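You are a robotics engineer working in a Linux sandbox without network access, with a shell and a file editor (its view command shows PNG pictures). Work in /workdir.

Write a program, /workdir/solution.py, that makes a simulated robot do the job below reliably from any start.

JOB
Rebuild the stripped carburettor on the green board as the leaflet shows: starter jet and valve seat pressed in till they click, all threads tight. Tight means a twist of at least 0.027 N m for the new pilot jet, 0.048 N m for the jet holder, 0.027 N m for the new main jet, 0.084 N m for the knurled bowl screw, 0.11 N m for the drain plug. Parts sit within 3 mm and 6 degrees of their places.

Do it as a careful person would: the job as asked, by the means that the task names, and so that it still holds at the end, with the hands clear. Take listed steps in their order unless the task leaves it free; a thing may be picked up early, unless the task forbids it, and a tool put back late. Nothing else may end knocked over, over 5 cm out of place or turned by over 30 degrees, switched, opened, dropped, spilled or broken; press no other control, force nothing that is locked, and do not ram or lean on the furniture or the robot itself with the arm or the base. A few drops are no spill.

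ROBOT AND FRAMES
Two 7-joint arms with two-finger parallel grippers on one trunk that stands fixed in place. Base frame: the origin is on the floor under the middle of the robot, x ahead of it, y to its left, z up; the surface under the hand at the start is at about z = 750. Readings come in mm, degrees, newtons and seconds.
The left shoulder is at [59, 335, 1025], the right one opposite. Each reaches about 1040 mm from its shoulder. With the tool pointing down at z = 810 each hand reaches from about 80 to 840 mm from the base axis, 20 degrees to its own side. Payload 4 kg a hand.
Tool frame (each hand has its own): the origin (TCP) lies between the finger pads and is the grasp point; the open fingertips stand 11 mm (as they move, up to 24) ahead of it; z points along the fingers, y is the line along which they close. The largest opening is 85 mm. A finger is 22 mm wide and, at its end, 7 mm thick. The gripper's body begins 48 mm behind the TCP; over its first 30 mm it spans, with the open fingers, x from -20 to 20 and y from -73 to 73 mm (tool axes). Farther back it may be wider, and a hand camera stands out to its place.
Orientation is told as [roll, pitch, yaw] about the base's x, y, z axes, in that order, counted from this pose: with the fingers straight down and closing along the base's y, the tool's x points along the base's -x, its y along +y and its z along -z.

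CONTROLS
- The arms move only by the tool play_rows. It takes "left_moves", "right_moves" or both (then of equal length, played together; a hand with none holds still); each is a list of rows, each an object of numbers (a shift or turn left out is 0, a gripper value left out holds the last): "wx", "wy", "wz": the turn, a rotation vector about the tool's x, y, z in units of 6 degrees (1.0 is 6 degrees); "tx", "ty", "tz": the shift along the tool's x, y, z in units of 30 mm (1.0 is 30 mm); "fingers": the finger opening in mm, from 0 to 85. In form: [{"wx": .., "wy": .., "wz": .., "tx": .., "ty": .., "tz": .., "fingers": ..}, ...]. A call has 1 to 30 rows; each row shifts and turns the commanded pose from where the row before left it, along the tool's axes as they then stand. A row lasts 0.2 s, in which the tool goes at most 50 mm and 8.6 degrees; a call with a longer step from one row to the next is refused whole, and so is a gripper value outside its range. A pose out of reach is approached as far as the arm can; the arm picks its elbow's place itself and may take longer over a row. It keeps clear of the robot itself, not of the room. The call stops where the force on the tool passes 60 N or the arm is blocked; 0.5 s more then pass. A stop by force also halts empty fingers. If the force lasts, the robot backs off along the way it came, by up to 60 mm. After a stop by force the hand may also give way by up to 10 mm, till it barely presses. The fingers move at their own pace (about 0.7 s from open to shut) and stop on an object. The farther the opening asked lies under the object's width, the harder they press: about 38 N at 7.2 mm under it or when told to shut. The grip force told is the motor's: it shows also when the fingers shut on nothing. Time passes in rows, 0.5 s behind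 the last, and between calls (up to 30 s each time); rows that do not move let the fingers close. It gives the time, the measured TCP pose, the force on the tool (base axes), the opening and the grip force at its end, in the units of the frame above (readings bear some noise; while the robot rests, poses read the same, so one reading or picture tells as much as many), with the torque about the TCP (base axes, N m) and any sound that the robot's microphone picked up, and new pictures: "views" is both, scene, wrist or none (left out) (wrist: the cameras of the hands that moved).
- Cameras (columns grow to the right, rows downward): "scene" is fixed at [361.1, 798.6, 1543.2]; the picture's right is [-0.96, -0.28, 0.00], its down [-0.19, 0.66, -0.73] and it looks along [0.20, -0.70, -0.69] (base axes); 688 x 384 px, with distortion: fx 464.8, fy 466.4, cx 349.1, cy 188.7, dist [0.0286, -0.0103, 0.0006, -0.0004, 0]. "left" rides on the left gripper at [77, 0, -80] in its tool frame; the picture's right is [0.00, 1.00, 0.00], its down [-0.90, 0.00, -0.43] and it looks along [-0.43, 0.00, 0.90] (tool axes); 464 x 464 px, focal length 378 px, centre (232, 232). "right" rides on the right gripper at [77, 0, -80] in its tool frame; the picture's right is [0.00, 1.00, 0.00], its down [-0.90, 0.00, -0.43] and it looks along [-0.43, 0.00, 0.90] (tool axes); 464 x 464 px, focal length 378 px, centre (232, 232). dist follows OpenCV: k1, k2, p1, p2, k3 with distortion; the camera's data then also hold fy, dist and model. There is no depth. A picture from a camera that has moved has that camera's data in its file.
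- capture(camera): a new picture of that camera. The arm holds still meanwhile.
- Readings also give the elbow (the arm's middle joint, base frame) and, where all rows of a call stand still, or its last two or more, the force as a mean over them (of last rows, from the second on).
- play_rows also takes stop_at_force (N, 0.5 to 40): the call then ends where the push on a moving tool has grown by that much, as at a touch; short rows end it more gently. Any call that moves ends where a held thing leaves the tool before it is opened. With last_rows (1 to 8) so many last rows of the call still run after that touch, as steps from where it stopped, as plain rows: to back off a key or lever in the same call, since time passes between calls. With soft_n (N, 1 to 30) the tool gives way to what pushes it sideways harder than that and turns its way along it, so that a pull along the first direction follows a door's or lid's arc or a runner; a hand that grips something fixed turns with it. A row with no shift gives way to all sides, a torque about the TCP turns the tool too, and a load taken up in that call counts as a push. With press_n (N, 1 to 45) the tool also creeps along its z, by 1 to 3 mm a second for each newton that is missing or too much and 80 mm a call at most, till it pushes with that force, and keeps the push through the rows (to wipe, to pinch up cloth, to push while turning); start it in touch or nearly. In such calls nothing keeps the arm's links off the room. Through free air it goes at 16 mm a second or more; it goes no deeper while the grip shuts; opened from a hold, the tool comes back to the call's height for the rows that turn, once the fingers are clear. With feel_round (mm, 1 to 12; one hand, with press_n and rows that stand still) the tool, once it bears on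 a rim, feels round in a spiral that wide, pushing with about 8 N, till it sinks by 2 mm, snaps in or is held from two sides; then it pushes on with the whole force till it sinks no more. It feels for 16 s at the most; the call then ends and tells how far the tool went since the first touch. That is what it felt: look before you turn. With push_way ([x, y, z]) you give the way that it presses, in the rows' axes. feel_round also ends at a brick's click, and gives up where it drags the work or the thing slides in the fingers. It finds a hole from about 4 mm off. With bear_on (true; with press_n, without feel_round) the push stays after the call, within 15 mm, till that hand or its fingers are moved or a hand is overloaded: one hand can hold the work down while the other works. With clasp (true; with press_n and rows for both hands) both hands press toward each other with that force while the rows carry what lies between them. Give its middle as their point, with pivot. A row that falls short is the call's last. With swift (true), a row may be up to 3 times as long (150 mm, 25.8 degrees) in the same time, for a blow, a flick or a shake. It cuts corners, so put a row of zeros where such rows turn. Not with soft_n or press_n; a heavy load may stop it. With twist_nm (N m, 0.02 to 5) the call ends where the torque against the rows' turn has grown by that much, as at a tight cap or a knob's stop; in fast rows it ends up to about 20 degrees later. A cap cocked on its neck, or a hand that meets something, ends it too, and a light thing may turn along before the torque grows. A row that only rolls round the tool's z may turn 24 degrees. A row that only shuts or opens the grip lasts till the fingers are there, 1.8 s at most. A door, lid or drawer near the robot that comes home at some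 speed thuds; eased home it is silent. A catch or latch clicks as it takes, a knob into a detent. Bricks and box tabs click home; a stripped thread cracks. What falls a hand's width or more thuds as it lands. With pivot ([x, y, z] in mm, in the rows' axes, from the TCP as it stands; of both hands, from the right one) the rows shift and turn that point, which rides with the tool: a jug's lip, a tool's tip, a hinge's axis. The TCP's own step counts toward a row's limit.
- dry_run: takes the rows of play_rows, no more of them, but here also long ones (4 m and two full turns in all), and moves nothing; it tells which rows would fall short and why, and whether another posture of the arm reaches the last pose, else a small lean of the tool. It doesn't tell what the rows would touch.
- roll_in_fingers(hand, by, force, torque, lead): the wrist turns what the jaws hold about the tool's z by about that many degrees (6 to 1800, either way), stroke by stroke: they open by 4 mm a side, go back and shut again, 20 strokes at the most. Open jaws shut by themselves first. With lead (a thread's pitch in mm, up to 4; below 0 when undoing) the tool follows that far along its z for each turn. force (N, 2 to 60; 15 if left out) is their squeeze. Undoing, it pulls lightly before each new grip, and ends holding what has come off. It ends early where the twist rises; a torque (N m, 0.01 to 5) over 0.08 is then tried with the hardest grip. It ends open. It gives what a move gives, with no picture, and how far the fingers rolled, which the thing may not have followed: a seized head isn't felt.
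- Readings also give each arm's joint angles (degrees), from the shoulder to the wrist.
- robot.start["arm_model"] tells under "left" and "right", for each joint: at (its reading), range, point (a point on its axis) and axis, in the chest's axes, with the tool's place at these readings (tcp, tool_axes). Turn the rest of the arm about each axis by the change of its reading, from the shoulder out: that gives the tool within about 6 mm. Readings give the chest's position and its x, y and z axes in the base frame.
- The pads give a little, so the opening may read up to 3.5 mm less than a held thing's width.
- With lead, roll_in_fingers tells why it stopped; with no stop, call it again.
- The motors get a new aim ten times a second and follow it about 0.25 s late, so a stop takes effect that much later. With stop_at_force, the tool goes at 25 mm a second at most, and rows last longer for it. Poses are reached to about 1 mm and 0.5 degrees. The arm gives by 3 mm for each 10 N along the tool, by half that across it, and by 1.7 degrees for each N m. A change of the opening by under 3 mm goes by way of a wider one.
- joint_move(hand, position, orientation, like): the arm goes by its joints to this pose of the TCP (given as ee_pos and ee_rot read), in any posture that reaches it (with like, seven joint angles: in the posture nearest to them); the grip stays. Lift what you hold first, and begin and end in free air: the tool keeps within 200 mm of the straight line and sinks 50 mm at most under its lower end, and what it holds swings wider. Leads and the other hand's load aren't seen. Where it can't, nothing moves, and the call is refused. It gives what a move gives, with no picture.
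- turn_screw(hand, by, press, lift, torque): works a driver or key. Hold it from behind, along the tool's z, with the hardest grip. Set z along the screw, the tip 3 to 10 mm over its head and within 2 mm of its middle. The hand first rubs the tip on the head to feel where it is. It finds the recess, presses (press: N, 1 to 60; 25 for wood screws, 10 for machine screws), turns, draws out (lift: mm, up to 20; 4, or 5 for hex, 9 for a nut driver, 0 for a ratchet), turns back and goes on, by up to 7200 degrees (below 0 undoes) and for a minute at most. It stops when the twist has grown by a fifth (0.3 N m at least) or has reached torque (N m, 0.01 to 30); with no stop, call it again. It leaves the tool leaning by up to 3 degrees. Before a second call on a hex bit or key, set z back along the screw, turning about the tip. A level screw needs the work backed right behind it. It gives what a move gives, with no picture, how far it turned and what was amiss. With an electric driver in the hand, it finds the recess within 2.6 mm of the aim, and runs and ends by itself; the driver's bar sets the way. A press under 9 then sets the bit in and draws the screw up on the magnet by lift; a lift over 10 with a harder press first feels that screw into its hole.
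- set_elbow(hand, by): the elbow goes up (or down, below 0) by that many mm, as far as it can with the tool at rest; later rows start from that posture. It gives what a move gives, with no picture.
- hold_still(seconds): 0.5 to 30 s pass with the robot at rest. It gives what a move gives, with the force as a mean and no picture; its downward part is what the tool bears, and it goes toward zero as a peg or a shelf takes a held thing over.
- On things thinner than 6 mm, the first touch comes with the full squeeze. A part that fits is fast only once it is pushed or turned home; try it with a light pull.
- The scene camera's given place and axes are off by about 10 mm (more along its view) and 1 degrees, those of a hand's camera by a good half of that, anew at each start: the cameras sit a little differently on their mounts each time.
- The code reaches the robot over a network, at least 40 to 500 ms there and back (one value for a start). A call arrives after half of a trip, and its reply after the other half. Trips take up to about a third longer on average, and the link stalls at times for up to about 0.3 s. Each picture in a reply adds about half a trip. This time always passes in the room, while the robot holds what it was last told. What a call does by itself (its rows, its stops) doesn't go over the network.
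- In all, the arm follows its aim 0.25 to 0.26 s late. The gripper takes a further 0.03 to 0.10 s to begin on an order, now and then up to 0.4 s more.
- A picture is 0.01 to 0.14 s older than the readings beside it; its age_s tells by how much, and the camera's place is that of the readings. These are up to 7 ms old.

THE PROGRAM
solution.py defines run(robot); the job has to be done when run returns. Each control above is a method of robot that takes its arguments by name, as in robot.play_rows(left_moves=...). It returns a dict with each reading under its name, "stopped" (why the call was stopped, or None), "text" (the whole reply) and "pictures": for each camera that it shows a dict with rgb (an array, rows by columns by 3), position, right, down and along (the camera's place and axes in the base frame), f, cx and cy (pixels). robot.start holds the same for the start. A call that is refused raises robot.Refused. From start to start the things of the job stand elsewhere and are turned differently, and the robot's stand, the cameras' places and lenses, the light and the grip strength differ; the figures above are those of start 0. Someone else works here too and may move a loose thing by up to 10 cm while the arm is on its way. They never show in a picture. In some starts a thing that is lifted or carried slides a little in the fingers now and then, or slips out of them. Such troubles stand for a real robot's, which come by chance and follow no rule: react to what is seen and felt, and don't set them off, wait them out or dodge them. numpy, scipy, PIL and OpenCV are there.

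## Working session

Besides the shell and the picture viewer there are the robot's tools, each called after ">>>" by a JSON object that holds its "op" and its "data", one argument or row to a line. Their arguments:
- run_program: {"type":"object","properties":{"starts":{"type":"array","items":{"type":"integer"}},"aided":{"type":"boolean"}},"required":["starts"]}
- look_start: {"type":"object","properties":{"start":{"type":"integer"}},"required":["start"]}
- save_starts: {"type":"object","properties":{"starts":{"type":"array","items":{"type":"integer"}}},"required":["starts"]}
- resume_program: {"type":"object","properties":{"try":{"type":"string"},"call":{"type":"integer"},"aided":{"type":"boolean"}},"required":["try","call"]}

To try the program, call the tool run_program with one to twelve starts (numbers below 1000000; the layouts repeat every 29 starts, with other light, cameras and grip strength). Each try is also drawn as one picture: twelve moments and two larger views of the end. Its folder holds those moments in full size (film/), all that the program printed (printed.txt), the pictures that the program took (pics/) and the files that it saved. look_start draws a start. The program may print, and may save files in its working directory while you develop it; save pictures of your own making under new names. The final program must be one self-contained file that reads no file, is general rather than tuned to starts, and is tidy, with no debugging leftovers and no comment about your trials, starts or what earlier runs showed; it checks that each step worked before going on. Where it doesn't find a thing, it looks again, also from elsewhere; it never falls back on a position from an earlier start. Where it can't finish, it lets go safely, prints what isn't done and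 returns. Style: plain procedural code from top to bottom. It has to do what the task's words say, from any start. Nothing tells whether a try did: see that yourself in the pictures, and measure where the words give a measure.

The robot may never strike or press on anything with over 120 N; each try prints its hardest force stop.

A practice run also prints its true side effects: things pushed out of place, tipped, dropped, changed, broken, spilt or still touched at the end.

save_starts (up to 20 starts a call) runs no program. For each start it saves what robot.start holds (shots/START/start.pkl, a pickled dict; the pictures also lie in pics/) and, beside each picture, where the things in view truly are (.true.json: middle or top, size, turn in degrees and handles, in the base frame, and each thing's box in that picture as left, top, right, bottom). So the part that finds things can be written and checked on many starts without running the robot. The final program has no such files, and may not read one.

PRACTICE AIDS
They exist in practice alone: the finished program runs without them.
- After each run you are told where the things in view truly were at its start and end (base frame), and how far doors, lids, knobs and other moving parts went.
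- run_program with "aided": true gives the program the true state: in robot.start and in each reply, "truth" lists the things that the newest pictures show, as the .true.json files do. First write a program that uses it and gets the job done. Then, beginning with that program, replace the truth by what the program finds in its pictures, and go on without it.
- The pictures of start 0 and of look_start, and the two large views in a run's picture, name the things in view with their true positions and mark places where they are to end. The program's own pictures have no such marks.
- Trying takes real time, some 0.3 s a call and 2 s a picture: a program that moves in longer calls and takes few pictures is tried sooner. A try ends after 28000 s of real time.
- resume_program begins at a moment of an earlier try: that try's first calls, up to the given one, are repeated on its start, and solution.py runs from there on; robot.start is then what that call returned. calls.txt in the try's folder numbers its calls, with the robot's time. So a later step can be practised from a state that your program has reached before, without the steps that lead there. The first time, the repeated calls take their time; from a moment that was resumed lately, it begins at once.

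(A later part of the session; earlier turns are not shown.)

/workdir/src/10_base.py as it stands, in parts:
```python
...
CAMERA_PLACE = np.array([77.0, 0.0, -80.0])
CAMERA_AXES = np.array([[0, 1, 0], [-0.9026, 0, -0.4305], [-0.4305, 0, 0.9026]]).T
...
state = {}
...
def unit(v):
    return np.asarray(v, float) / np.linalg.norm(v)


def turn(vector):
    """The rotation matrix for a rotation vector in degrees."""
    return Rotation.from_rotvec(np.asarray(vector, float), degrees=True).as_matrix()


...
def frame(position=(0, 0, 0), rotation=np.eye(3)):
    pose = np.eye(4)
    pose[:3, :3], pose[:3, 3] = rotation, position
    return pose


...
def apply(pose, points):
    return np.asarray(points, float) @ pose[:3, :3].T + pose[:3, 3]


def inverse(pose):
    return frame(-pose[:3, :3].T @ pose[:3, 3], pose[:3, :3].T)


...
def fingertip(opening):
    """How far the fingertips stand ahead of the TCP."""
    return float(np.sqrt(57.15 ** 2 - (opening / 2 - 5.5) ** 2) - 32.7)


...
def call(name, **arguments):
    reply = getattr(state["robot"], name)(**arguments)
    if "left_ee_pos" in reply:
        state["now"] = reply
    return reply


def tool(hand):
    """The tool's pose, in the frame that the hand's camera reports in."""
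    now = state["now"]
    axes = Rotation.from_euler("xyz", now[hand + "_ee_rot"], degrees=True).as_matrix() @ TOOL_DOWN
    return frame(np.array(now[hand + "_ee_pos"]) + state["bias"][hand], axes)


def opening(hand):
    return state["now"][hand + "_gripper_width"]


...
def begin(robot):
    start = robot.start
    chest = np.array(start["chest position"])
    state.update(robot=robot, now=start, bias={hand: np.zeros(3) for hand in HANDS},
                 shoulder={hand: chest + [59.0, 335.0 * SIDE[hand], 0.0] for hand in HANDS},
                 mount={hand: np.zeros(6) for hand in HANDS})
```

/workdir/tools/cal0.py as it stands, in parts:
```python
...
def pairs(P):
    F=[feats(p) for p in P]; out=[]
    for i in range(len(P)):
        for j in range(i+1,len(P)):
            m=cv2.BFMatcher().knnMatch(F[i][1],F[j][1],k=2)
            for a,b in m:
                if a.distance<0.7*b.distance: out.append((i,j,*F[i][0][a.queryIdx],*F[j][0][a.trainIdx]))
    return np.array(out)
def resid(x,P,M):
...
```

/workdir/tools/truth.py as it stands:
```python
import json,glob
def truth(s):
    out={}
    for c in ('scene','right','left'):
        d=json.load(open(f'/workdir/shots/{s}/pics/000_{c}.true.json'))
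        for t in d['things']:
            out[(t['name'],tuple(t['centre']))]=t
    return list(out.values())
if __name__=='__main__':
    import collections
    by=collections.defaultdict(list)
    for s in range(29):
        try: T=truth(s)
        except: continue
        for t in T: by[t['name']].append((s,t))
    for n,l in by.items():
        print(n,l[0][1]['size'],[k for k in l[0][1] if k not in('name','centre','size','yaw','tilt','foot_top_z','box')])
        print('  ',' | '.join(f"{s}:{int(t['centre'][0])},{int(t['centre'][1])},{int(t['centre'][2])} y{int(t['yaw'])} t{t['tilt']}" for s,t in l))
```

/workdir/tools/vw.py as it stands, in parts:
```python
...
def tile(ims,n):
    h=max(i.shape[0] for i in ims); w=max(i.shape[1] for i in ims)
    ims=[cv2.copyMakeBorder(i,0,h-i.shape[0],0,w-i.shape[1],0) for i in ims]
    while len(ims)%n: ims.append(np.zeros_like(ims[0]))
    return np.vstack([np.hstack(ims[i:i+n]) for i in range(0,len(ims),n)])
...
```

View /workdir/v/a.png

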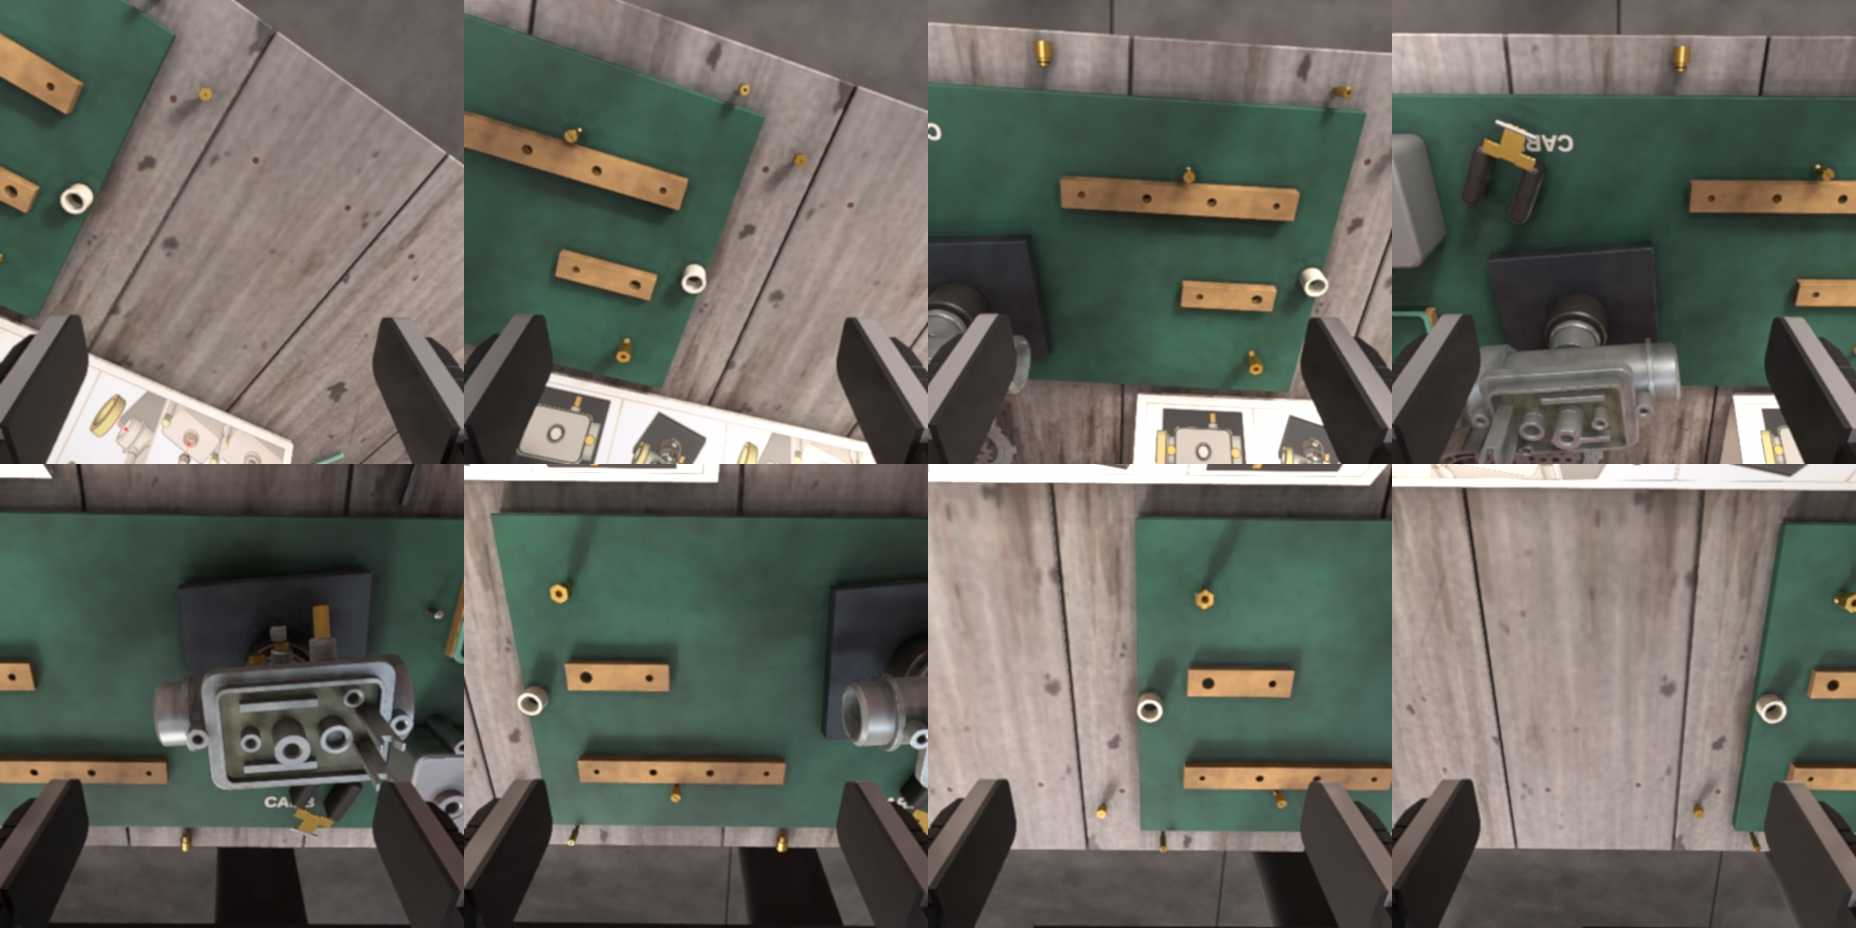

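```bash
cd /workdir; cat > src/20_shapes.py <<'E'


# ---------------------------------------------------------------- shapes
# A shape is a set of convex solids, with points along every edge that a picture can show.

def ring(diameter, x=0.0, y=0.0, sides=24):
    a = np.arange(sides) * 2 * np.pi / sides
    return np.c_[x + diameter / 2 * np.cos(a), y + diameter / 2 * np.sin(a)]


def hexagon(across_flats):
    return ring(across_flats / np.cos(np.pi / 6), sides=6)


def rectangle(x0, x1, y0, y1, radius=0.0):
    corners = [(x1 - radius, y1 - radius), (x0 + radius, y1 - radius),
               (x0 + radius, y0 + radius), (x1 - radius, y0 + radius)]
    if not radius:
        return np.array(corners, float)
    return np.array([(x + radius * np.cos(a), y + radius * np.sin(a)) for i, (x, y) in enumerate(corners)
                     for a in (i + np.linspace(0, 1, 4)) * np.pi / 2])


def edge(a, b, normal_1, normal_2, sharp, spacing):
    """Rows of: point, tangent, the normals of both faces, sharpness, length stood for."""
    length = np.linalg.norm(b - a)
    count = int(np.ceil(length / spacing))
    points = a + (np.arange(count)[:, None] + 0.5) / count * (b - a)
    return np.c_[points, np.tile(np.r_[(b - a) / length, normal_1, normal_2, sharp, length / count], (count, 1))]


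def mark(outline, z, normal=Z, spacing=2.0):
    """A closed line on a flat face, such as the mouth of a hole."""
    corners = np.c_[outline, np.full(len(outline), z)]
    lines = [edge(a, b, normal, normal, 1, spacing) for a, b in zip(corners, np.roll(corners, -1, 0))]
    return {"edges": np.vstack(lines), "solids": []}


def prism(outline, z0, z1, spacing=1.5, sharp=True):
    low = np.c_[outline, np.full(len(outline), z0)]
    ahead, rise = np.roll(low, -1, 0), (z1 - z0) * Z
    normals = np.array([unit(np.cross(b - a, Z)) for a, b in zip(low, ahead)])
    lines = []
    for a, b, normal, before in zip(low, ahead, normals, np.roll(normals, 1, 0)):
        lines += [edge(a, b, normal, -Z, sharp, spacing), edge(a + rise, b + rise, normal, Z, sharp, spacing),
                  edge(a, a + rise, normal, before, sharp and normal @ before < 0.4, spacing)]
    planes = np.vstack([np.c_[normals, (normals * low).sum(1)], [0, 0, 1, z1], [0, 0, -1, -z0]])
    return {"edges": np.vstack(lines), "solids": [{"planes": planes, "corners": np.vstack([low, low + rise])}]}


def box(x0, x1, y0, y1, z0, z1, spacing=3.0):
    return prism(rectangle(x0, x1, min(y0, y1), max(y0, y1)), z0, z1, spacing)


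def joined(*shapes):
    return {"edges": np.vstack([s["edges"] for s in shapes]), "solids": [b for s in shapes for b in s["solids"]]}


def unlined(shape):
    """The shape as something that only hides and obstructs."""
    return {"edges": shape["edges"][:0], "solids": shape["solids"]}


def placed(shape, pose):
    rotation, edges = pose[:3, :3], shape["edges"].copy()
    edges[:, :3] = apply(pose, edges[:, :3])
    edges[:, 3:12] = (edges[:, 3:12].reshape(-1, 3) @ rotation.T).reshape(-1, 9)
    solids = []
    for solid in shape["solids"]:
        normals = solid["planes"][:, :3] @ rotation.T
        solids.append({"planes": np.c_[normals, solid["planes"][:, 3] + normals @ pose[:3, 3]],
                       "corners": apply(pose, solid["corners"])})
    return {"edges": edges, "solids": solids}


def hidden(points, eye, solids, margin=-0.2):
    """Which points have a solid between themselves and the eye."""
    result = np.zeros(len(points), bool)
    for solid in solids:
        normals = solid["planes"][:, :3]
        outside = points @ normals.T - solid["planes"][:, 3] - margin
        rate = (eye - points) @ normals.T + 1e-9
        crossing = -outside / rate
        enter = np.where(rate < 0, crossing, 0).max(1)
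        leave = np.where(rate > 0, crossing, 1).min(1)
        result |= np.maximum(enter, 0) < np.minimum(leave, 1)
    return result


def gripper(gap):
    """The hand in its tool frame, at this opening."""
    tip, half = fingertip(gap), gap / 2
    blocks = [(-20, 20, -half / 2 - 52, half / 2 + 52, -80, -48), (60, 100, -20, 20, -112, -70),
              (20, 70, -15, 15, -130, -95), (0, 78, -46, 46, -190, -150)]
    for s in (-1, 1):
        blocks += [(-11, 11, s * half, s * (half + 7), tip - 38, tip),
                   (-8, 8, s * half, s * (half + 13), tip - 40, tip - 11),
                   (-19.5, 19.5, s * half, s * (half + 16), -50, tip - 38),
                   (-14, 14, s * half, s * (half + 42 - half / 4), -50, tip - 44)]
    return joined(*[box(*block, spacing=8.0) for block in blocks], prism(ring(92, sides=12), -330, -80, 12.0))
E
cat > src/30_vision.py <<'E'


# ---------------------------------------------------------------- pictures and edge fitting

def look(hand):
    picture = call("capture", camera=hand)["pictures"][hand]
    view = make_view(picture, hand, opening(hand))
    state["bias"][hand] += 0.4 * (view["tool"][:3, 3] - tool(hand)[:3, 3])
    return view


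def make_view(picture, hand, gap):
    axes = Rotation.from_matrix(np.c_[picture["right"], picture["down"], picture["along"]]).as_matrix()
    reported = frame(picture["position"], axes)
    hand_pose = reported @ inverse(frame(CAMERA_PLACE, Rotation.from_matrix(CAMERA_AXES).as_matrix()))
    rgb = picture["rgb"].astype(np.float32) / 255
    return {"hand": hand, "gap": gap, "reported": reported, "tool": hand_pose, "f": picture["f"],
            "centre": np.array([picture["cx"], picture["cy"]]) - 0.5, "rgb": rgb,
            "smooth": cv2.GaussianBlur(np.sqrt(rgb), (0, 0), 0.6),
            "gripper": placed(unlined(gripper(gap)), hand_pose)["solids"]}


def camera(view, mount=None):
    mount = state["mount"][view["hand"]] if mount is None else mount
    return view["reported"] @ frame(mount[:3], turn(mount[3:]))


def project(view, points, eye=None):
    eye = camera(view) if eye is None else eye
    local = (np.asarray(points, float) - eye[:3, 3]) @ eye[:3, :3]
    return view["centre"] + view["f"] * local[..., :2] / np.maximum(local[..., 2:], 1.0)


def sight(view, pixels):
    """The eye and the directions in which it sees these pixels."""
    eye, flat = camera(view), (np.asarray(pixels, float) - view["centre"]) / view["f"]
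    return eye[:3, 3], np.concatenate([flat, np.ones_like(flat[..., :1])], -1) @ eye[:3, :3].T


def on_level(view, pixels, z):
    eye, rays = sight(view, pixels)
    return eye + rays * (z - eye[2]) / rays[..., 2:]


def in_picture(view, pixels, margin=3):
    return ((pixels > margin) & (pixels < np.array(view["rgb"].shape[1::-1]) - 1 - margin)).all(-1)


def sample(image, pixels):
    pixels = pixels.astype(np.float32)
    return cv2.remap(image, pixels[..., 0], pixels[..., 1], cv2.INTER_CUBIC, borderMode=cv2.BORDER_REPLICATE)


def shown_edges(view, shape, pose, others=()):
    """The shape's edge points that this view should show, in the shape's frame."""
    eye = camera(view)[:3, 3]
    local_eye, edges = apply(inverse(pose), eye), shape["edges"]
    toward = local_eye - edges[:, :3]
    first, second = (toward * edges[:, 6:9]).sum(1) > 0, (toward * edges[:, 9:12]).sum(1) > 0
    edges = edges[(first != second) | (first & second & (edges[:, 12] > 0))]
    edges = edges[~hidden(edges[:, :3], local_eye, shape["solids"])]
    points = apply(pose, edges[:, :3])
    blocked = hidden(points, eye, others) | hidden(points, eye, view["gripper"] if shape["solids"] else (), 0.3)
    return edges[~blocked & in_picture(view, project(view, points))]


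def find_edges(view, edges, pose, reach):
    """Search across each projected edge for a step in colour: its place, normal and strength."""
    pixels = project(view, apply(pose, edges[:, :3]))
    along = project(view, apply(pose, edges[:, :3] + 0.1 * edges[:, 3:6])) - pixels
    normals = along[:, ::-1] * [1, -1] / (np.linalg.norm(along, axis=1, keepdims=True) + 1e-9)
    offsets = np.arange(-reach - 1, reach + 1.01, 0.25)
    profile = sample(view["smooth"], pixels[:, None] + offsets[:, None] * normals[:, None])
    slope, offsets = np.linalg.norm(profile[:, 4:] - profile[:, :-4], axis=2), offsets[3:-3]
    before, here, after = slope[:, :-2], slope[:, 1:-1], slope[:, 2:]
    merit = ((here >= before) & (here > after)) * np.sqrt(here) * np.exp(-0.5 * (offsets / reach) ** 2)
    best = np.arange(len(edges)), merit.argmax(1)
    bend = np.minimum(before[best] - 2 * here[best] + after[best], -1e-6)
    offset = offsets[best[1]] + np.clip(0.125 * (before[best] - after[best]) / bend, -0.25, 0.25)
    strength = np.clip(here[best] / 0.06 - 0.15, 0, 1) * (merit[best] > 0)
    return pixels + offset[:, None] * normals, normals, strength


def fit_edges(sights, guess, spread, reaches, others=()):
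    """Adjust parameters till the shapes' edges lie on those in the pictures.

    sights(parameters) lists (view, camera pose, shape, shape's pose); spread says how far each parameter
    may be off. Returns the parameters and the share of the edges' length that was matched.
    """
    guess, spread = np.array(guess, float), np.array(spread, float)
    values = guess.copy()
    for reach in reaches:
        found = []
        for view, eye, shape, pose in sights(values):
            view = dict(view, reported=view["reported"] @ inverse(camera(view)) @ eye)
            edges = shown_edges(view, shape, pose, others)
            found.append((edges, *find_edges(view, edges, pose, reach)) if len(edges) else None)
        if not any(found):
            return values, 0.0

        def misses(parameters):
            return np.concatenate([((project(view, apply(pose, f[0][:, :3]), eye) - f[1]) * f[2]).sum(1)
                                   for (view, eye, _, pose), f in zip(sights(parameters), found) if f])

        length = np.concatenate([f[0][:, 13] for f in found if f])
        strength = np.concatenate([f[3] for f in found if f])
        miss = misses(values)
        slopes = np.array([(misses(values + change) - miss) / 0.01 for change in 0.01 * np.eye(len(values))]).T
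        change = np.zeros(len(values))
        for _ in range(4):
            weights = np.sqrt(length) * strength / (1 + ((miss + slopes @ change) / (reach / 3)) ** 2)
            change = np.linalg.solve(slopes.T * weights @ slopes + np.diag(spread ** -2),
                                     (guess - values) * spread ** -2 - slopes.T @ (weights * miss))
        values, miss = values + change, miss + slopes @ change
    return values, float((length * strength * np.exp(-(miss / 0.9) ** 2)).sum() / length.sum())


def nudged(pose, change):
    return frame(pose[:3, 3] + change[:3], turn(change[3:6]) @ pose[:3, :3])


def fit_pose(views, shape, pose, spread, reaches=(5, 3, 2, 1.5), others=()):
    """Refine a shape's pose; spread is how far it may be off along and about the base's axes."""
    def sights(change):
        moved = nudged(pose, change)
        return [(view, eye, shape, moved) for view, eye in zip(views, eyes)]

    eyes = [camera(view) for view in views]
    change, match = fit_edges(sights, np.zeros(6), spread, reaches, others)
    return nudged(pose, change), match
E
cat > tools/dev.py <<'E'
import sys,glob,pickle,json,os
sys.path.insert(0,'/workdir/tools')
for _f in sorted(glob.glob('/workdir/src/[0-9]*.py')): exec(compile(open(_f).read(),_f,'exec'))
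from vw import tile
from truth import truth
np.set_printoptions(suppress=True,precision=2,linewidth=200)
class FakeRobot:
    def __init__(s,n): s.start=pickle.load(open(f'/workdir/shots/{n%29}/start.pkl','rb'))
def fake(n=0): begin(FakeRobot(n))
def load(path):
    return [dict(make_view(p,p['hand'],p['w']),name=p.get('name')) for p in pickle.load(open(path,'rb'))]
def draw(view,items,centre=None,half=40,s=5,others=(),text=None):
    if centre is None:
        centre=apply(items[0][1],np.vstack([b['corners'] for b in items[0][0]['solids']]).mean(0))
    c=project(view,centre) if len(centre)==3 else np.array(centre,float)
    M=np.array([[s,0,(half-c[0])*s],[0,s,(half-c[1])*s]],float)
    im=cv2.warpAffine((view['rgb'][...,::-1]*255).astype(np.uint8),M,(int(2*half*s),)*2,flags=cv2.INTER_CUBIC)
    for shape,pose in items:
        e=shown_edges(view,shape,pose,others)
        for q in project(view,apply(pose,e[:,:3])):
            cv2.circle(im,tuple(int(v*16) for v in (M@np.r_[q,1])),14,(255,0,255),-1,cv2.LINE_AA,4)
    if text: cv2.putText(im,text,(2,14),0,.45,(0,255,255))
    return im
E
cat > /tmp/t1.py <<'E'
exec(open('/workdir/tools/dev.py').read())
import cal0
fake(0)
state['mount']['left']=np.array([2.397,2.589,-0.208,0.179,-0.468,-0.012])
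P=pickle.load(open('runs/006_start0/pics.pkl','rb'))[17:]
from scipy.optimize import least_squares
M=cal0.pairs(P); x=np.zeros(6)
for sc in (10,5,2,0.5): r=least_squares(lambda y:cal0.resid(np.r_[y,np.zeros(4)],P,M),x,loss='cauchy',f_scale=sc); x=r.x
print('right',x,len(M),np.median(abs(r.fun)))
state['mount']['right']=x
def strips(gap,p):
    o,i,t,L=p
    h=gap/2; tip=fingertip(gap)+t
    return joined(*[placed(mark(rectangle(tip-L,tip,min(s*(h+i),s*(h+o)),max(s*(h+i),s*(h+o))),11.0,spacing=1.5),frame((0,0,0),np.array([[0,0,1],[0,1,0],[1,0,0.]]))) for s in(-1,1)])
V=load('runs/005_start0/pics.pkl'); V2=load('runs/006_start0/pics.pkl')
for v in [V[i] for i in (0,3,13,14,15,16,17,18)]+[V2[i] for i in (17,25,33)]:
    def fitp(p):
        tot=[]
        for reach in(3,2,1.5):
            e=strips(v['gap'],p[:4])['edges']; pose=v['tool']@frame((0,p[4],0)); ok=in_picture(v,project(v,apply(pose,e[:,:3])))
            q,n,w=find_edges(v,e,pose,reach); w=w*ok
            def res(y):
                e2=e.copy(); s=np.sign(e[:,1]); h=v['gap']/2
                fr=(abs(e[:,1])-h-p[1])/(p[0]-p[1]); e2[:,1]=s*(h+y[1]+fr*(y[0]-y[1]))+y[4]
                tip=fingertip(v['gap']); fz=(tip+p[2]-e[:,2])/p[3]; e2[:,2]=tip+y[2]-fz*y[3]
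                return ((project(v,apply(v['tool'],e2[:,:3]))-q)*n).sum(1)*w
            r=least_squares(res,p,loss='cauchy',f_scale=.5); p=r.x
        return p,np.median(abs(r.fun))
    print(v['hand'],v['gap'],*fitp(np.array([6.9,1.7,-2.7,34.4,0])))
E
python3 /tmp/t1.py
```

```text
right [ 5.02  1.39 -1.91  0.23  0.17 -0.17] 2176 1.0999914842750833
left 85.2 [ 7.06  1.78 -2.5  34.55 -0.05] 0.10418491048796841
left 85.2 [ 7.05  1.82 -2.85 34.24 -0.04] 0.09302471965056777
left 60.4 [ 6.88  1.61 -2.66 34.39 -0.02] 0.07566242916631433
left 40.1 [ 6.99  1.72 -2.75 34.39 -0.01] 0.07005755472254607
left 25.3 [ 6.85  1.58 -2.89 34.28 -0.  ] 0.05300845142426657
left 15.1 [ 6.92  1.65 -2.84 34.35  0.  ] 0.07278601203248791
left 9.0 [ 6.63  1.36 -2.88 34.34  0.01] 0.0820726938984903
left 0.0 [ 6.02  0.7  -3.11 34.19  0.19] 0.12136466626140668
right 85.2 [ 6.43  1.36 -3.27 34.18 -0.06] 0.04958394132683085
right 85.2 [ 6.44  1.38 -3.35 34.07 -0.06] 0.04908316887690491
right 85.2 [ 6.43  1.38 -3.36 34.09 -0.06] 0.04473840097250835
```

```bash
cd /workdir; cat >> src/30_vision.py <<'E'


def finger_sights(view, mount, gap):
    """The pale strips on the fingers' flanks, whose place on the hand is known."""
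    return [(view, camera(view, mount), FINGER_STRIP,
             view["tool"] @ frame((11.0, s * (gap / 2 + 4.27), fingertip(gap) - 2.8))) for s in (-1, 1)]
E
cat >> src/20_shapes.py <<'E'


Z_TO_X = frame(rotation=turn(90 * Y))
FINGER_STRIP = placed(mark(rectangle(0, 34.35, -2.63, 2.63), 0.0, spacing=1.0), Z_TO_X)
E
cat > /tmp/t1.py <<'E'
exec(open('/workdir/tools/dev.py').read())
fake(0)
def calf(vs):
    def sights(p): return [s for v,g in zip(vs,p[6:]) for s in finger_sights(v,p[:6],v['gap']+g)]
    return fit_edges(sights,np.zeros(6+len(vs)),[5]*3+[.7]*3+[.25]*len(vs),(24,16,10,6,3,2,1.5))
V=load('runs/005_start0/pics.pkl'); V2=load('runs/006_start0/pics.pkl')
print('sift 2.397,2.589,-0.208,0.179,-0.468,-0.012')
for ids in ([0],[0,16],[3,14],[3,15],[1,2,3,13,14,15,16]):
    t=time.time(); print(ids,*calf([V[i] for i in ids]),time.time()-t)
print('sift 5.02  1.39 -1.91  0.23  0.17 -0.17')
for ids in ([17],[25,33]): print(ids,*calf([V2[i] for i in ids]))
for s in (9,14,21,24):
    V=load(f'runs/007_start{s}/pics.pkl')
    for ids in ([0],[5],[8],[13]): print(s,ids,*calf([V[i] for i in ids]))
E
sed -i 's/^import sys,glob/import time,sys,glob/' tools/dev.py; python3 /tmp/t1.py
```

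```text
sift 2.397,2.589,-0.208,0.179,-0.468,-0.012
[0] [ 2.25  2.82 -0.1   0.22 -0.41 -0.08 -0.04] 0.9677244252893791 0.034993648529052734
[0, 16] [ 2.21  3.    0.09  0.35 -0.39 -0.08 -0.14 -0.07] 0.9712811964843964 0.06532073020935059
[3, 14] [ 2.25  2.94 -0.02  0.34 -0.41 -0.08  0.03  0.03] 0.9442257566734109 0.047876596450805664
[3, 15] [ 2.25  3.02 -0.07  0.4  -0.4  -0.08  0.05 -0.17] 0.9530754154252467 0.04650425910949707
[1, 2, 3, 13, 14, 15, 16] [ 2.24  3.   -0.06  0.38 -0.4  -0.08  0.01  0.01  0.04 -0.23  0.05 -0.18 -0.03] 0.9483227554234435 0.1829237937927246
sift 5.02  1.39 -1.91  0.23  0.17 -0.17
[17] [-1.85  2.32 -5.53  0.11  0.5  -1.31 -0.05] 0.48420751367025466
[25, 33] [-0.74  0.65 -1.77  0.19  0.32 -0.58  0.01  0.01] 0.5121884057153934
9 [0] [-3.96 -5.26  0.27  0.19  0.75  1.49 -0.05] 0.13545798273921542
9 [5] [-1.32 -1.19 -6.91 -0.07 -0.42  0.84 -0.07] 0.36345853290210706
9 [8] [ 0.91  1.36 -6.98  0.03 -0.58 -0.14 -0.08] 0.561490840544069
9 [13] [-0.26  4.35  3.25 -0.01 -0.19 -0.5   0.01] 0.4951197058171819
14 [0] [ 0.03  0.22 -7.8   0.05 -0.32 -0.15  0.01] 0.8224553540425459
14 [5] [-0.46  2.85 -1.84  0.26 -0.22 -0.34  0.01] 0.2595331787892677
14 [8] [-0.42 -0.27 -3.15  0.21  0.41 -0.78  0.09] 0.4954971548907859
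14 [13] [-0.06 -0.54  7.75 -0.05 -0.19  0.17  0.03] 0.578770103217296
21 [0] [ 1.4  -3.37 -7.59 -0.03  0.15 -0.05  0.03] 0.8673684952483113
21 [5] [ 0.81 -0.63 -0.1   0.56  0.71  0.44  0.  ] 0.2562467195552941
21 [8] [-2.43  3.01 -1.44 -0.    0.33 -0.38 -0.01] 0.43039784093553135
21 [13] [-2.08  2.89 -1.16 -0.02  0.27 -0.2  -0.01] 0.4256700868293121
24 [0] [ 0.24  0.04  4.14  0.78  0.04 -0.26 -0.04] 0.7870176075805557
24 [5] [ 0.2   0.11  4.25  0.87 -0.02 -0.36  0.01] 0.8615637542295884
24 [8] [-1.31 -1.98  5.72 -0.06 -0.06 -0.43 -0.01] 0.9446777204229868
24 [13] [-1.62 -1.75  5.57  0.08  0.   -0.63  0.03] 0.8891480312567996
```

```bash
cd /workdir; cat >> src/30_vision.py <<'E'


def mount_from_fingers(views):
    """How the camera sits on its mount, from the strips on the fingers: a wide search, then a fit."""
    across, deep = np.arange(-13, 13.1, 1.0), np.arange(-14, 14.1, 2.0)
    shifts = np.stack(np.meshgrid(across, across, deep), -1).reshape(-1, 3)
    edges = FINGER_STRIP["edges"][::3]
    outward = 1.2 * np.cross(edges[:, 3:6], edges[:, 6:9])
    score = np.zeros(len(shifts))
    for view in views:
        grey = view["smooth"].mean(2)
        for _, eye, _, pose in finger_sights(view, np.zeros(6), view["gap"]):
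            inner, outer = (sample(grey, project(view, apply(pose, edges[:, :3] + s * outward)
                                                 - (shifts @ eye[:3, :3].T)[:, None], eye)) for s in (-1, 1))
            score += np.clip(inner - outer, -0.08, 0.08).sum(1)

    def sights(values):
        return [s for view, slack in zip(views, values[6:]) for s in finger_sights(view, values[:6], view["gap"] + slack)]

    guess = np.r_[shifts[score.argmax()], np.zeros(3 + len(views))]
    values, match = fit_edges(sights, guess, [3] * 3 + [0.6] * 3 + [0.25] * len(views), (7, 5, 3, 2, 1.5, 1.5))
    return values[:6], match
E
cat > /tmp/t1.py <<'E'
exec(open('/workdir/tools/dev.py').read())
fake(0)
V=load('runs/005_start0/pics.pkl'); V2=load('runs/006_start0/pics.pkl')
print('sift 2.397,2.589,-0.208,0.179,-0.468,-0.012')
for ids in ([0],[0,16],[3,14]):
    t=time.time(); print(ids,*mount_from_fingers([V[i] for i in ids]),time.time()-t)
print('sift 5.02  1.39 -1.91  0.23  0.17 -0.17')
for ids in ([17],[25,33]): print(ids,*mount_from_fingers([V2[i] for i in ids]))
for s in (9,14,21,24):
    V=load(f'runs/007_start{s}/pics.pkl')
    for ids in ([0],[5],[8],[13]): print(s,ids,*mount_from_fingers([V[i] for i in ids]))
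E
python3 /tmp/t1.py
```

```text
sift 2.397,2.589,-0.208,0.179,-0.468,-0.012
[0] [ 2.24  2.83 -0.11  0.22 -0.4  -0.08] 0.9674644308198157 0.21755194664001465
[0, 16] [ 2.21  2.99  0.1   0.34 -0.39 -0.08] 0.9702593310124392 0.31168174743652344
[3, 14] [ 2.23  2.95 -0.03  0.34 -0.4  -0.08] 0.9448032871242144 0.3354203701019287
sift 5.02  1.39 -1.91  0.23  0.17 -0.17
[17] [ 5.27  0.94 -2.48  0.19  0.07 -0.22] 0.9205004388416733
[25, 33] [ 5.22  1.13 -2.47  0.31  0.11 -0.22] 0.8771578474002178
9 [0] [ 5.02  6.06  5.83  0.49 -0.18 -0.12] 0.858630812290038
9 [5] [ -6.08  -2.98 -12.62  -0.06   0.09  -0.15] 0.3840514109008033
9 [8] [ 2.42  4.83 -5.72  0.12 -0.27 -0.55] 0.9596739439463474
9 [13] [ 2.18  4.95 -5.77  0.21 -0.16 -0.58] 0.9069502376564659
14 [0] [ 0.47  0.85 -9.1   0.07 -0.35  0.23] 0.9414611616682474
14 [5] [ 0.55  0.99 -9.13  0.19 -0.37  0.28] 0.9253116039823495
14 [8] [-0.75 -2.71 -5.63 -0.28  0.04 -0.05] 0.8449047568720041
14 [13] [-0.52 -3.86 -2.95 -0.18 -0.08 -0.05] 0.7546423711223275
21 [0] [ 1.43 -3.4  -7.55 -0.03  0.1  -0.1 ] 0.9306731648957115
21 [5] [ 1.34 -3.26 -7.62  0.09  0.15 -0.08] 0.8860947354977096
21 [8] [-1.43  8.54  3.22  0.2   0.21  0.16] 0.5784001577058263
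21 [13] [ -9.65 -12.61   1.82  -0.28   0.34   0.27] 0.38346157418275834
24 [0] [ 0.2  -0.11  4.24  0.7   0.06 -0.26] 0.7979492967415797
24 [5] [ 0.12 -0.15  4.46  0.72  0.03 -0.36] 0.8476103079950125
24 [8] [-1.31 -2.01  5.74 -0.08 -0.06 -0.43] 0.9457067991072523
24 [13] [-11.19 -13.04  -5.29  -0.14  -0.03  -0.1 ] 0.4437973471085308
```

```bash
cd /workdir; cat > /tmp/t1.py <<'E'
exec(open('/workdir/tools/dev.py').read())
ims=[]
for s,i in ((9,0),(9,5),(14,8),(14,13),(21,8),(21,13),(24,13),(24,8)):
    p=pickle.load(open(f'runs/007_start{s}/pics.pkl','rb'))[i]
    a=p['rgb'][270:,:,::-1]; ims.append(np.hstack([a[:,:130],a[:,-130:]]))
cv2.imwrite('v/a.png',cv2.resize(tile(ims,4),None,fx=1.4,fy=1.4))
E
python3 /tmp/t1.py
```

```text
(no output)
```

View /workdir/v/a.png

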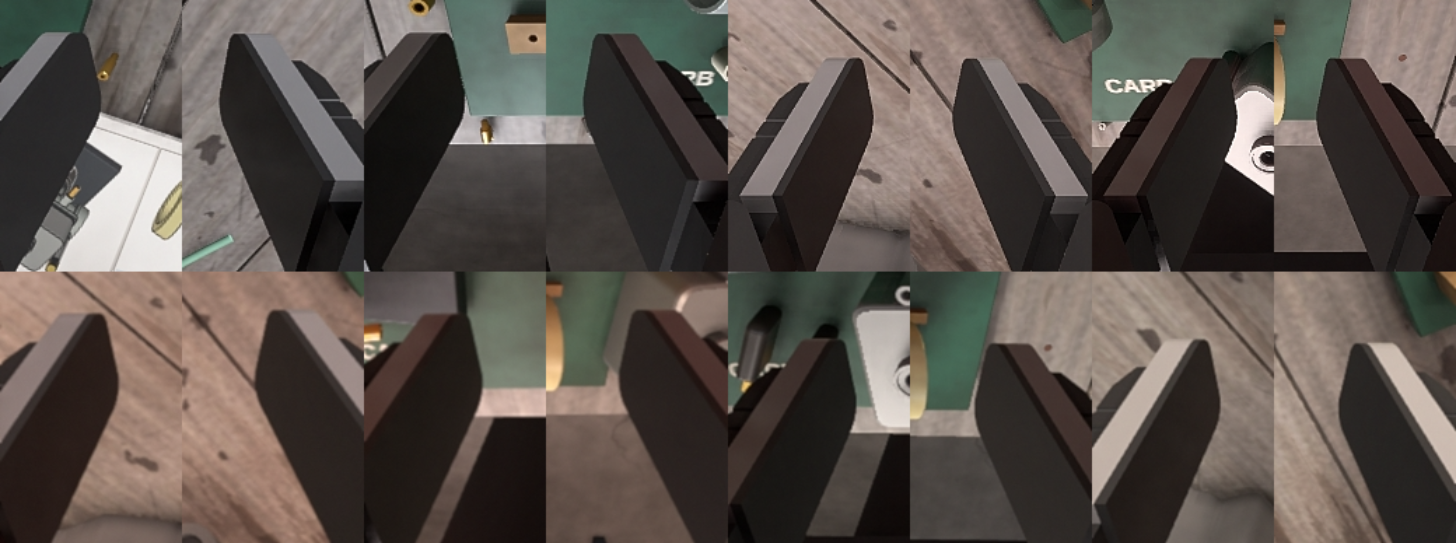

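```bash
cd /workdir; cat >> src/20_shapes.py <<'E'


def turned_part(*sections, bore=0.0):
    """A part made of (outline, top) sections stacked from its foot, with a hole in its top."""
    tops = [0.0] + [top for _, top in sections]
    pieces = [prism(outline, z0, z1, 0.8) for (outline, z1), z0 in zip(sections, tops)]
    return joined(*pieces, *([mark(ring(bore), tops[-1], spacing=0.8)] if bore else []))
E
cat > /tmp/t1.py <<'E'
exec(open('/workdir/tools/dev.py').read())
fake(0)
state['mount']['left']=np.array([2.3,2.8,-0.1,0.27,-0.43,-0.06]); state['mount']['right']=np.array([5.2,1.1,-2.4,0.27,0.11,-0.2])
V=load('runs/006_start0/pics.pkl')
def opt(name,f,d,ids,pose,spread=[2,2,1,.01,.01,10]):
    d=np.array(d,float); vs=[V[i] for i in ids]
    pose,m=fit_pose(vs,f(d),pose,spread,(8,5,3,2,1.5))
    for step in (.5,.25,.12):
      for rep in range(2):
        for k in range(len(d)):
            for s in(-step,step):
                d2=d.copy(); d2[k]+=s
                p2,m2=fit_pose(vs,f(d2),pose,spread,(2,1.5))
                if m2>m+1e-3: d,pose,m=d2,p2,m2
    print(name,d,pose[:3,3],round(m,2))
    return [draw(v,[(f(d),pose)],half=32,s=4.5,text=name) for v in vs]
ims=[]
F=lambda x,y,z=762,yaw=0: frame((x,y,z),turn(yaw*Z))
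ims+=opt('pilot',lambda d:turned_part((ring(d[0]),d[1]),(ring(d[2]),15)),[4,6,7],[7,8,9],F(648,173))
q=on_level(V[8],np.array([112+(1237-1152)/1.6,110+(557-352)/1.6]),777); print(q)
ims+=opt('needle',lambda d:turned_part((ring(d[0]),d[1]),(ring(d[2]),d[3]),(ring(d[4]),16)),[2,2,5,14,2.4],[7,8,9],F(*q[:2]))
ims+=opt('starter',lambda d:turned_part((ring(d[0]),d[1]),(ring(d[2]),21),bore=d[3]),[4,6,6,2.4],[10,11],F(488,129))
ims+=opt('holder',lambda d:turned_part((ring(d[0]),d[1]),(hexagon(d[2]),19),bore=d[3]),[6,7,10,4.5],[16],F(643,-18,762,-62))
ims+=opt('baffle',lambda d:turned_part((ring(d[0]),13),bore=d[1]),[17,12.5],[16],F(626,-50))
ims+=opt('plug',lambda d:turned_part((ring(d[0]),d[1]),(ring(d[2]),d[3]),(hexagon(d[4]),18)),[10,6,17,8,14],[25,27,28,29],F(583,-335,762,-56))
ims+=opt('washer',lambda d:turned_part((ring(d[0]),2),bore=d[1]),[17,11],[24,25,26],F(605,-262,771))
ims+=opt('screw',lambda d:turned_part((ring(d[0]),d[1])),[13,11],[22,23],F(675,-262,812))
ims+=opt('main',lambda d:turned_part((ring(d[0]),d[1]),(hexagon(d[2]),12)),[4,4,8],[4],F(677,255,762,114))
c=on_level(V[8],np.array([112+(1425-1152)/1.6,110+(658-352)/1.6]),766); R=turn(177*Z)
best=max((fit_pose([V[i] for i in(7,8,9)],turned_part((ring(4),4),(hexagon(8),12)),frame(c-7*(turn(a*Z)@X),turn(a*Z)@turn(90*Y)@turn(30*Z)),[3,3,1,5,5,15],(8,5,3,2)) for a in range(0,360,20)),key=lambda r:r[1])
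ims+=opt('main',lambda d:turned_part((ring(d[0]),d[1]),(hexagon(d[2]),12)),[4,4,8],[7,8,9],best[0],[2,2,1,5,5,5])
cv2.imwrite('v/a.png',tile(ims,6))
E
python3 /tmp/t1.py
```

```text
pilot [4. 6. 7.] [648. 173. 762.] 0.0
[660.73 150.29 777.  ]
needle [ 2.   2.   5.  14.   2.4] [660.73 150.29 762.  ] 0.0
starter [4.  6.  6.  2.4] [488. 129. 762.] 0.0
holder [ 6.   7.  10.   4.5] [643. -18. 762.] 0.0
baffle [17.  12.5] [626. -50. 762.] 0.0
plug [10.  6. 17.  8. 14.] [ 583. -335.  762.] 0.0
washer [17. 11.] [ 605. -262.  771.] 0.0
screw [13. 11.] [ 675. -262.  812.] 0.0
main [4. 4. 8.] [677. 255. 762.] 0.0
main [4. 4. 8.] [669.8  197.44 766.  ] 0.0
```

View /workdir/v/a.png

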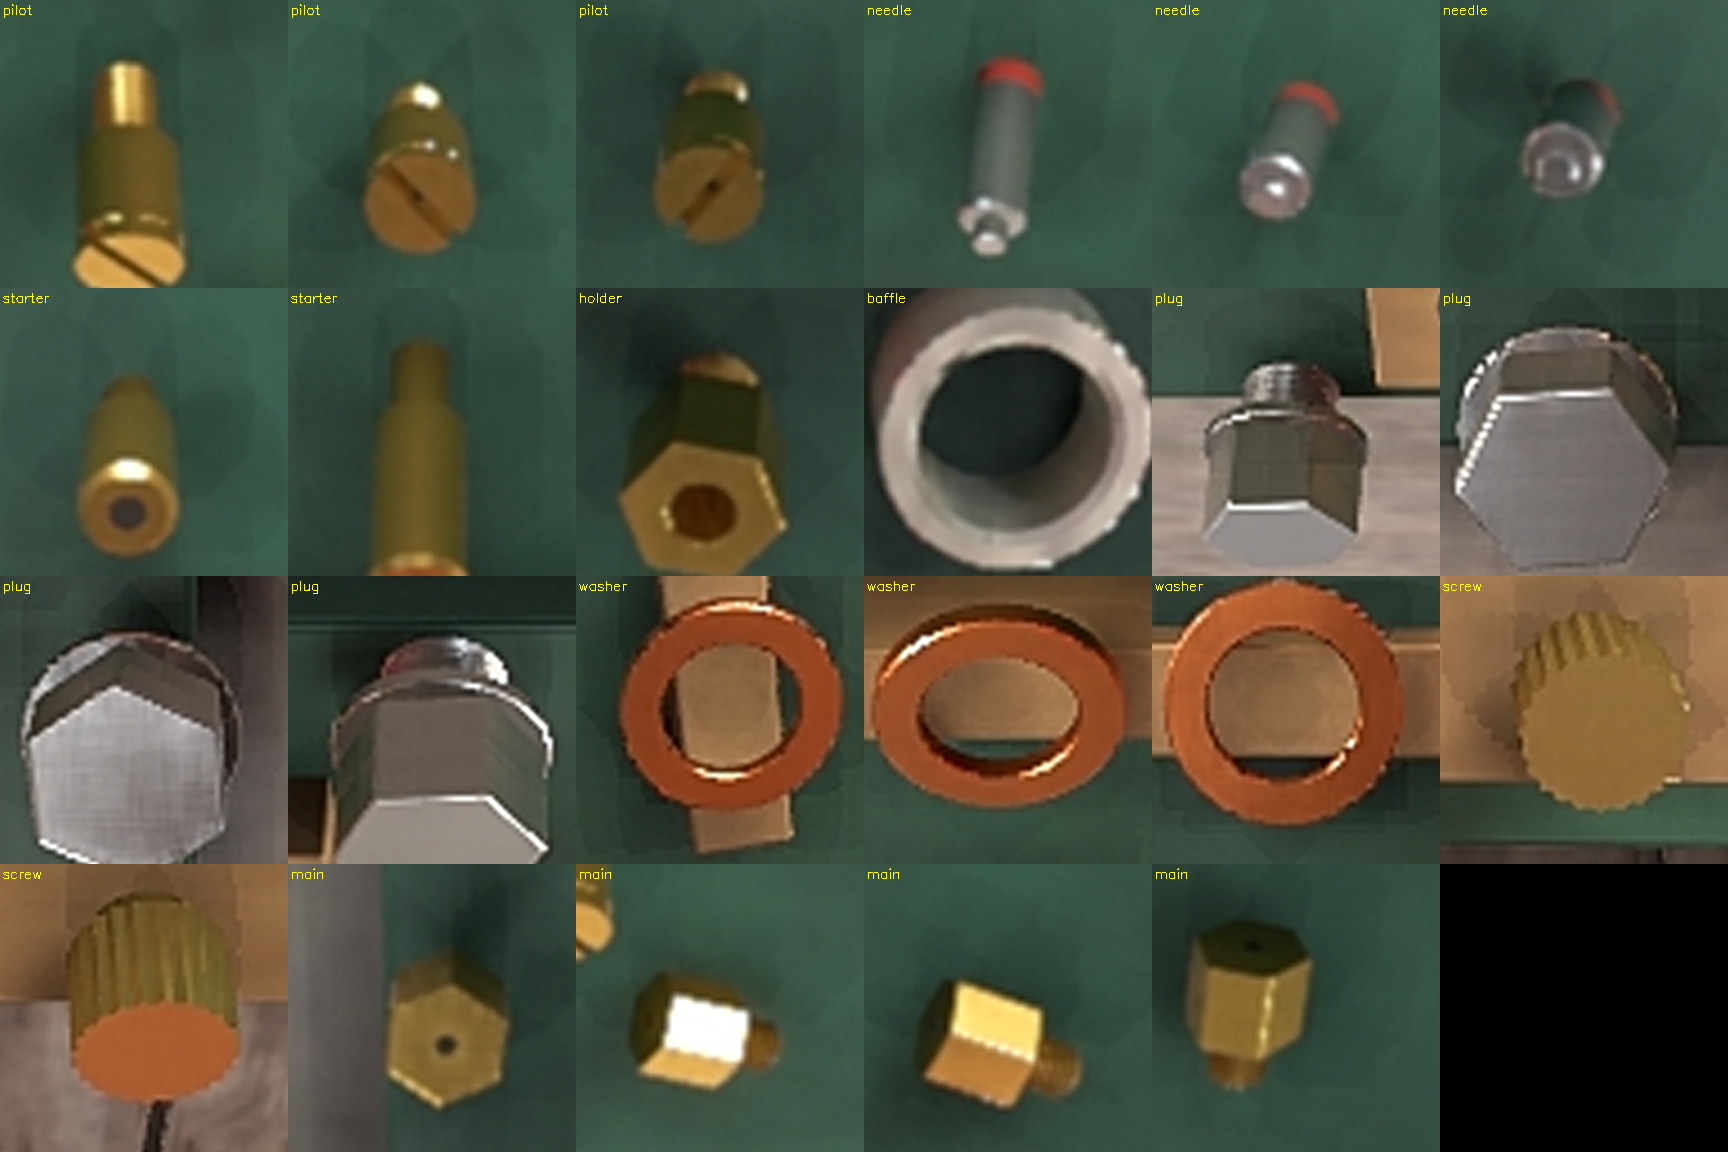

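```bash
cd /workdir; python3 - <<'E'
import re
s=open('src/20_shapes.py').read()
a=s.index('def gripper(gap)'); b=s.index('Z_TO_X =')
s=s[:a]+'''def finger_blocks(gap):
    """The fingers and their links in the tool frame, at this opening: x, y and z ranges."""
    tip, half = fingertip(gap), gap / 2
    return [block for s in (-1, 1) for block in (
        (-11, 11, s * half, s * (half + 7), tip - 38, tip - 2.8),
        (-8.5, 8.5, s * half, s * (half + 7), tip - 4, tip),
        (-8, 8, s * half, s * (half + 13), tip - 40, tip - 11),
        (-19.5, 19.5, s * half, s * (half + 16), -50, tip - 38),
        (-14, 14, s * half, s * (half * 0.75 + 42), -50, tip - 44))]


def block_solid(x0, x1, y0, y1, z0, z1):
    low, high = np.array([x0, min(y0, y1), z0], float), np.array([x1, max(y0, y1), z1], float)
    corners = np.array([[x, y, z] for x in (x0, x1) for y in (y0, y1) for z in (z0, z1)], float)
    return {"planes": np.r_[np.c_[np.eye(3), high], np.c_[-np.eye(3), -low]], "corners": corners}


def blocks(*ranges):
    """Boxes that only hide and obstruct."""
    return {"edges": np.zeros((0, 14)), "solids": [block_solid(*r) for r in ranges]}


'''+s[b:]
open('src/20_shapes.py','w').write(s)
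s=open('src/30_vision.py').read()
s=s.replace('placed(unlined(gripper(gap)), hand_pose)','placed(blocks(*finger_blocks(gap)), hand_pose)')
open('src/30_vision.py','w').write(s)
E
sed -i 's/half=32,s=4.5/half=36,s=3.5/; s/tile(ims,6)/tile(ims,8)/' /tmp/t1.py; time python3 /tmp/t1.py
```

```text
pilot [4.63 5.75 7.25] [648.65 171.97 763.74] 0.72
[660.73 150.29 777.  ]
needle [ 2.    1.5   4.88 14.    2.4 ] [661.52 149.87 762.13] 0.63
starter [4.   6.87 6.25 2.28] [488.1  128.01 762.7 ] 0.63
holder [ 5.75  6.88 10.    4.5 ] [643.69 -18.95 761.71] 0.74
baffle [17.62 12.5 ] [626.36 -50.89 760.88] 0.87
plug [ 8.88  7.   16.5   7.12 13.63] [ 582.2  -334.14  762.25] 0.7
washer [17.   10.75] [ 604.16 -261.06  770.79] 0.75
screw [12.62 11.  ] [ 674.16 -261.21  811.63] 0.55
main [3.  4.5 8. ] [677.52 253.92 761.66] 0.79
main [3.87 4.5  7.75] [677.27 204.44 766.54] 0.82/workdir/src/20_shapes.py:29: RuntimeWarning: invalid value encountered in divide
  return np.c_[points, np.tile(np.r_[(b - a) / length, normal_1, normal_2, sharp, length / count], (count, 1))]
/workdir/src/20_shapes.py:29: RuntimeWarning: invalid value encountered in scalar divide
  return np.c_[points, np.tile(np.r_[(b - a) / length, normal_1, normal_2, sharp, length / count], (count, 1))]

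real	0m11.029s
user	0m10.618s
sys	0m0.600s
```

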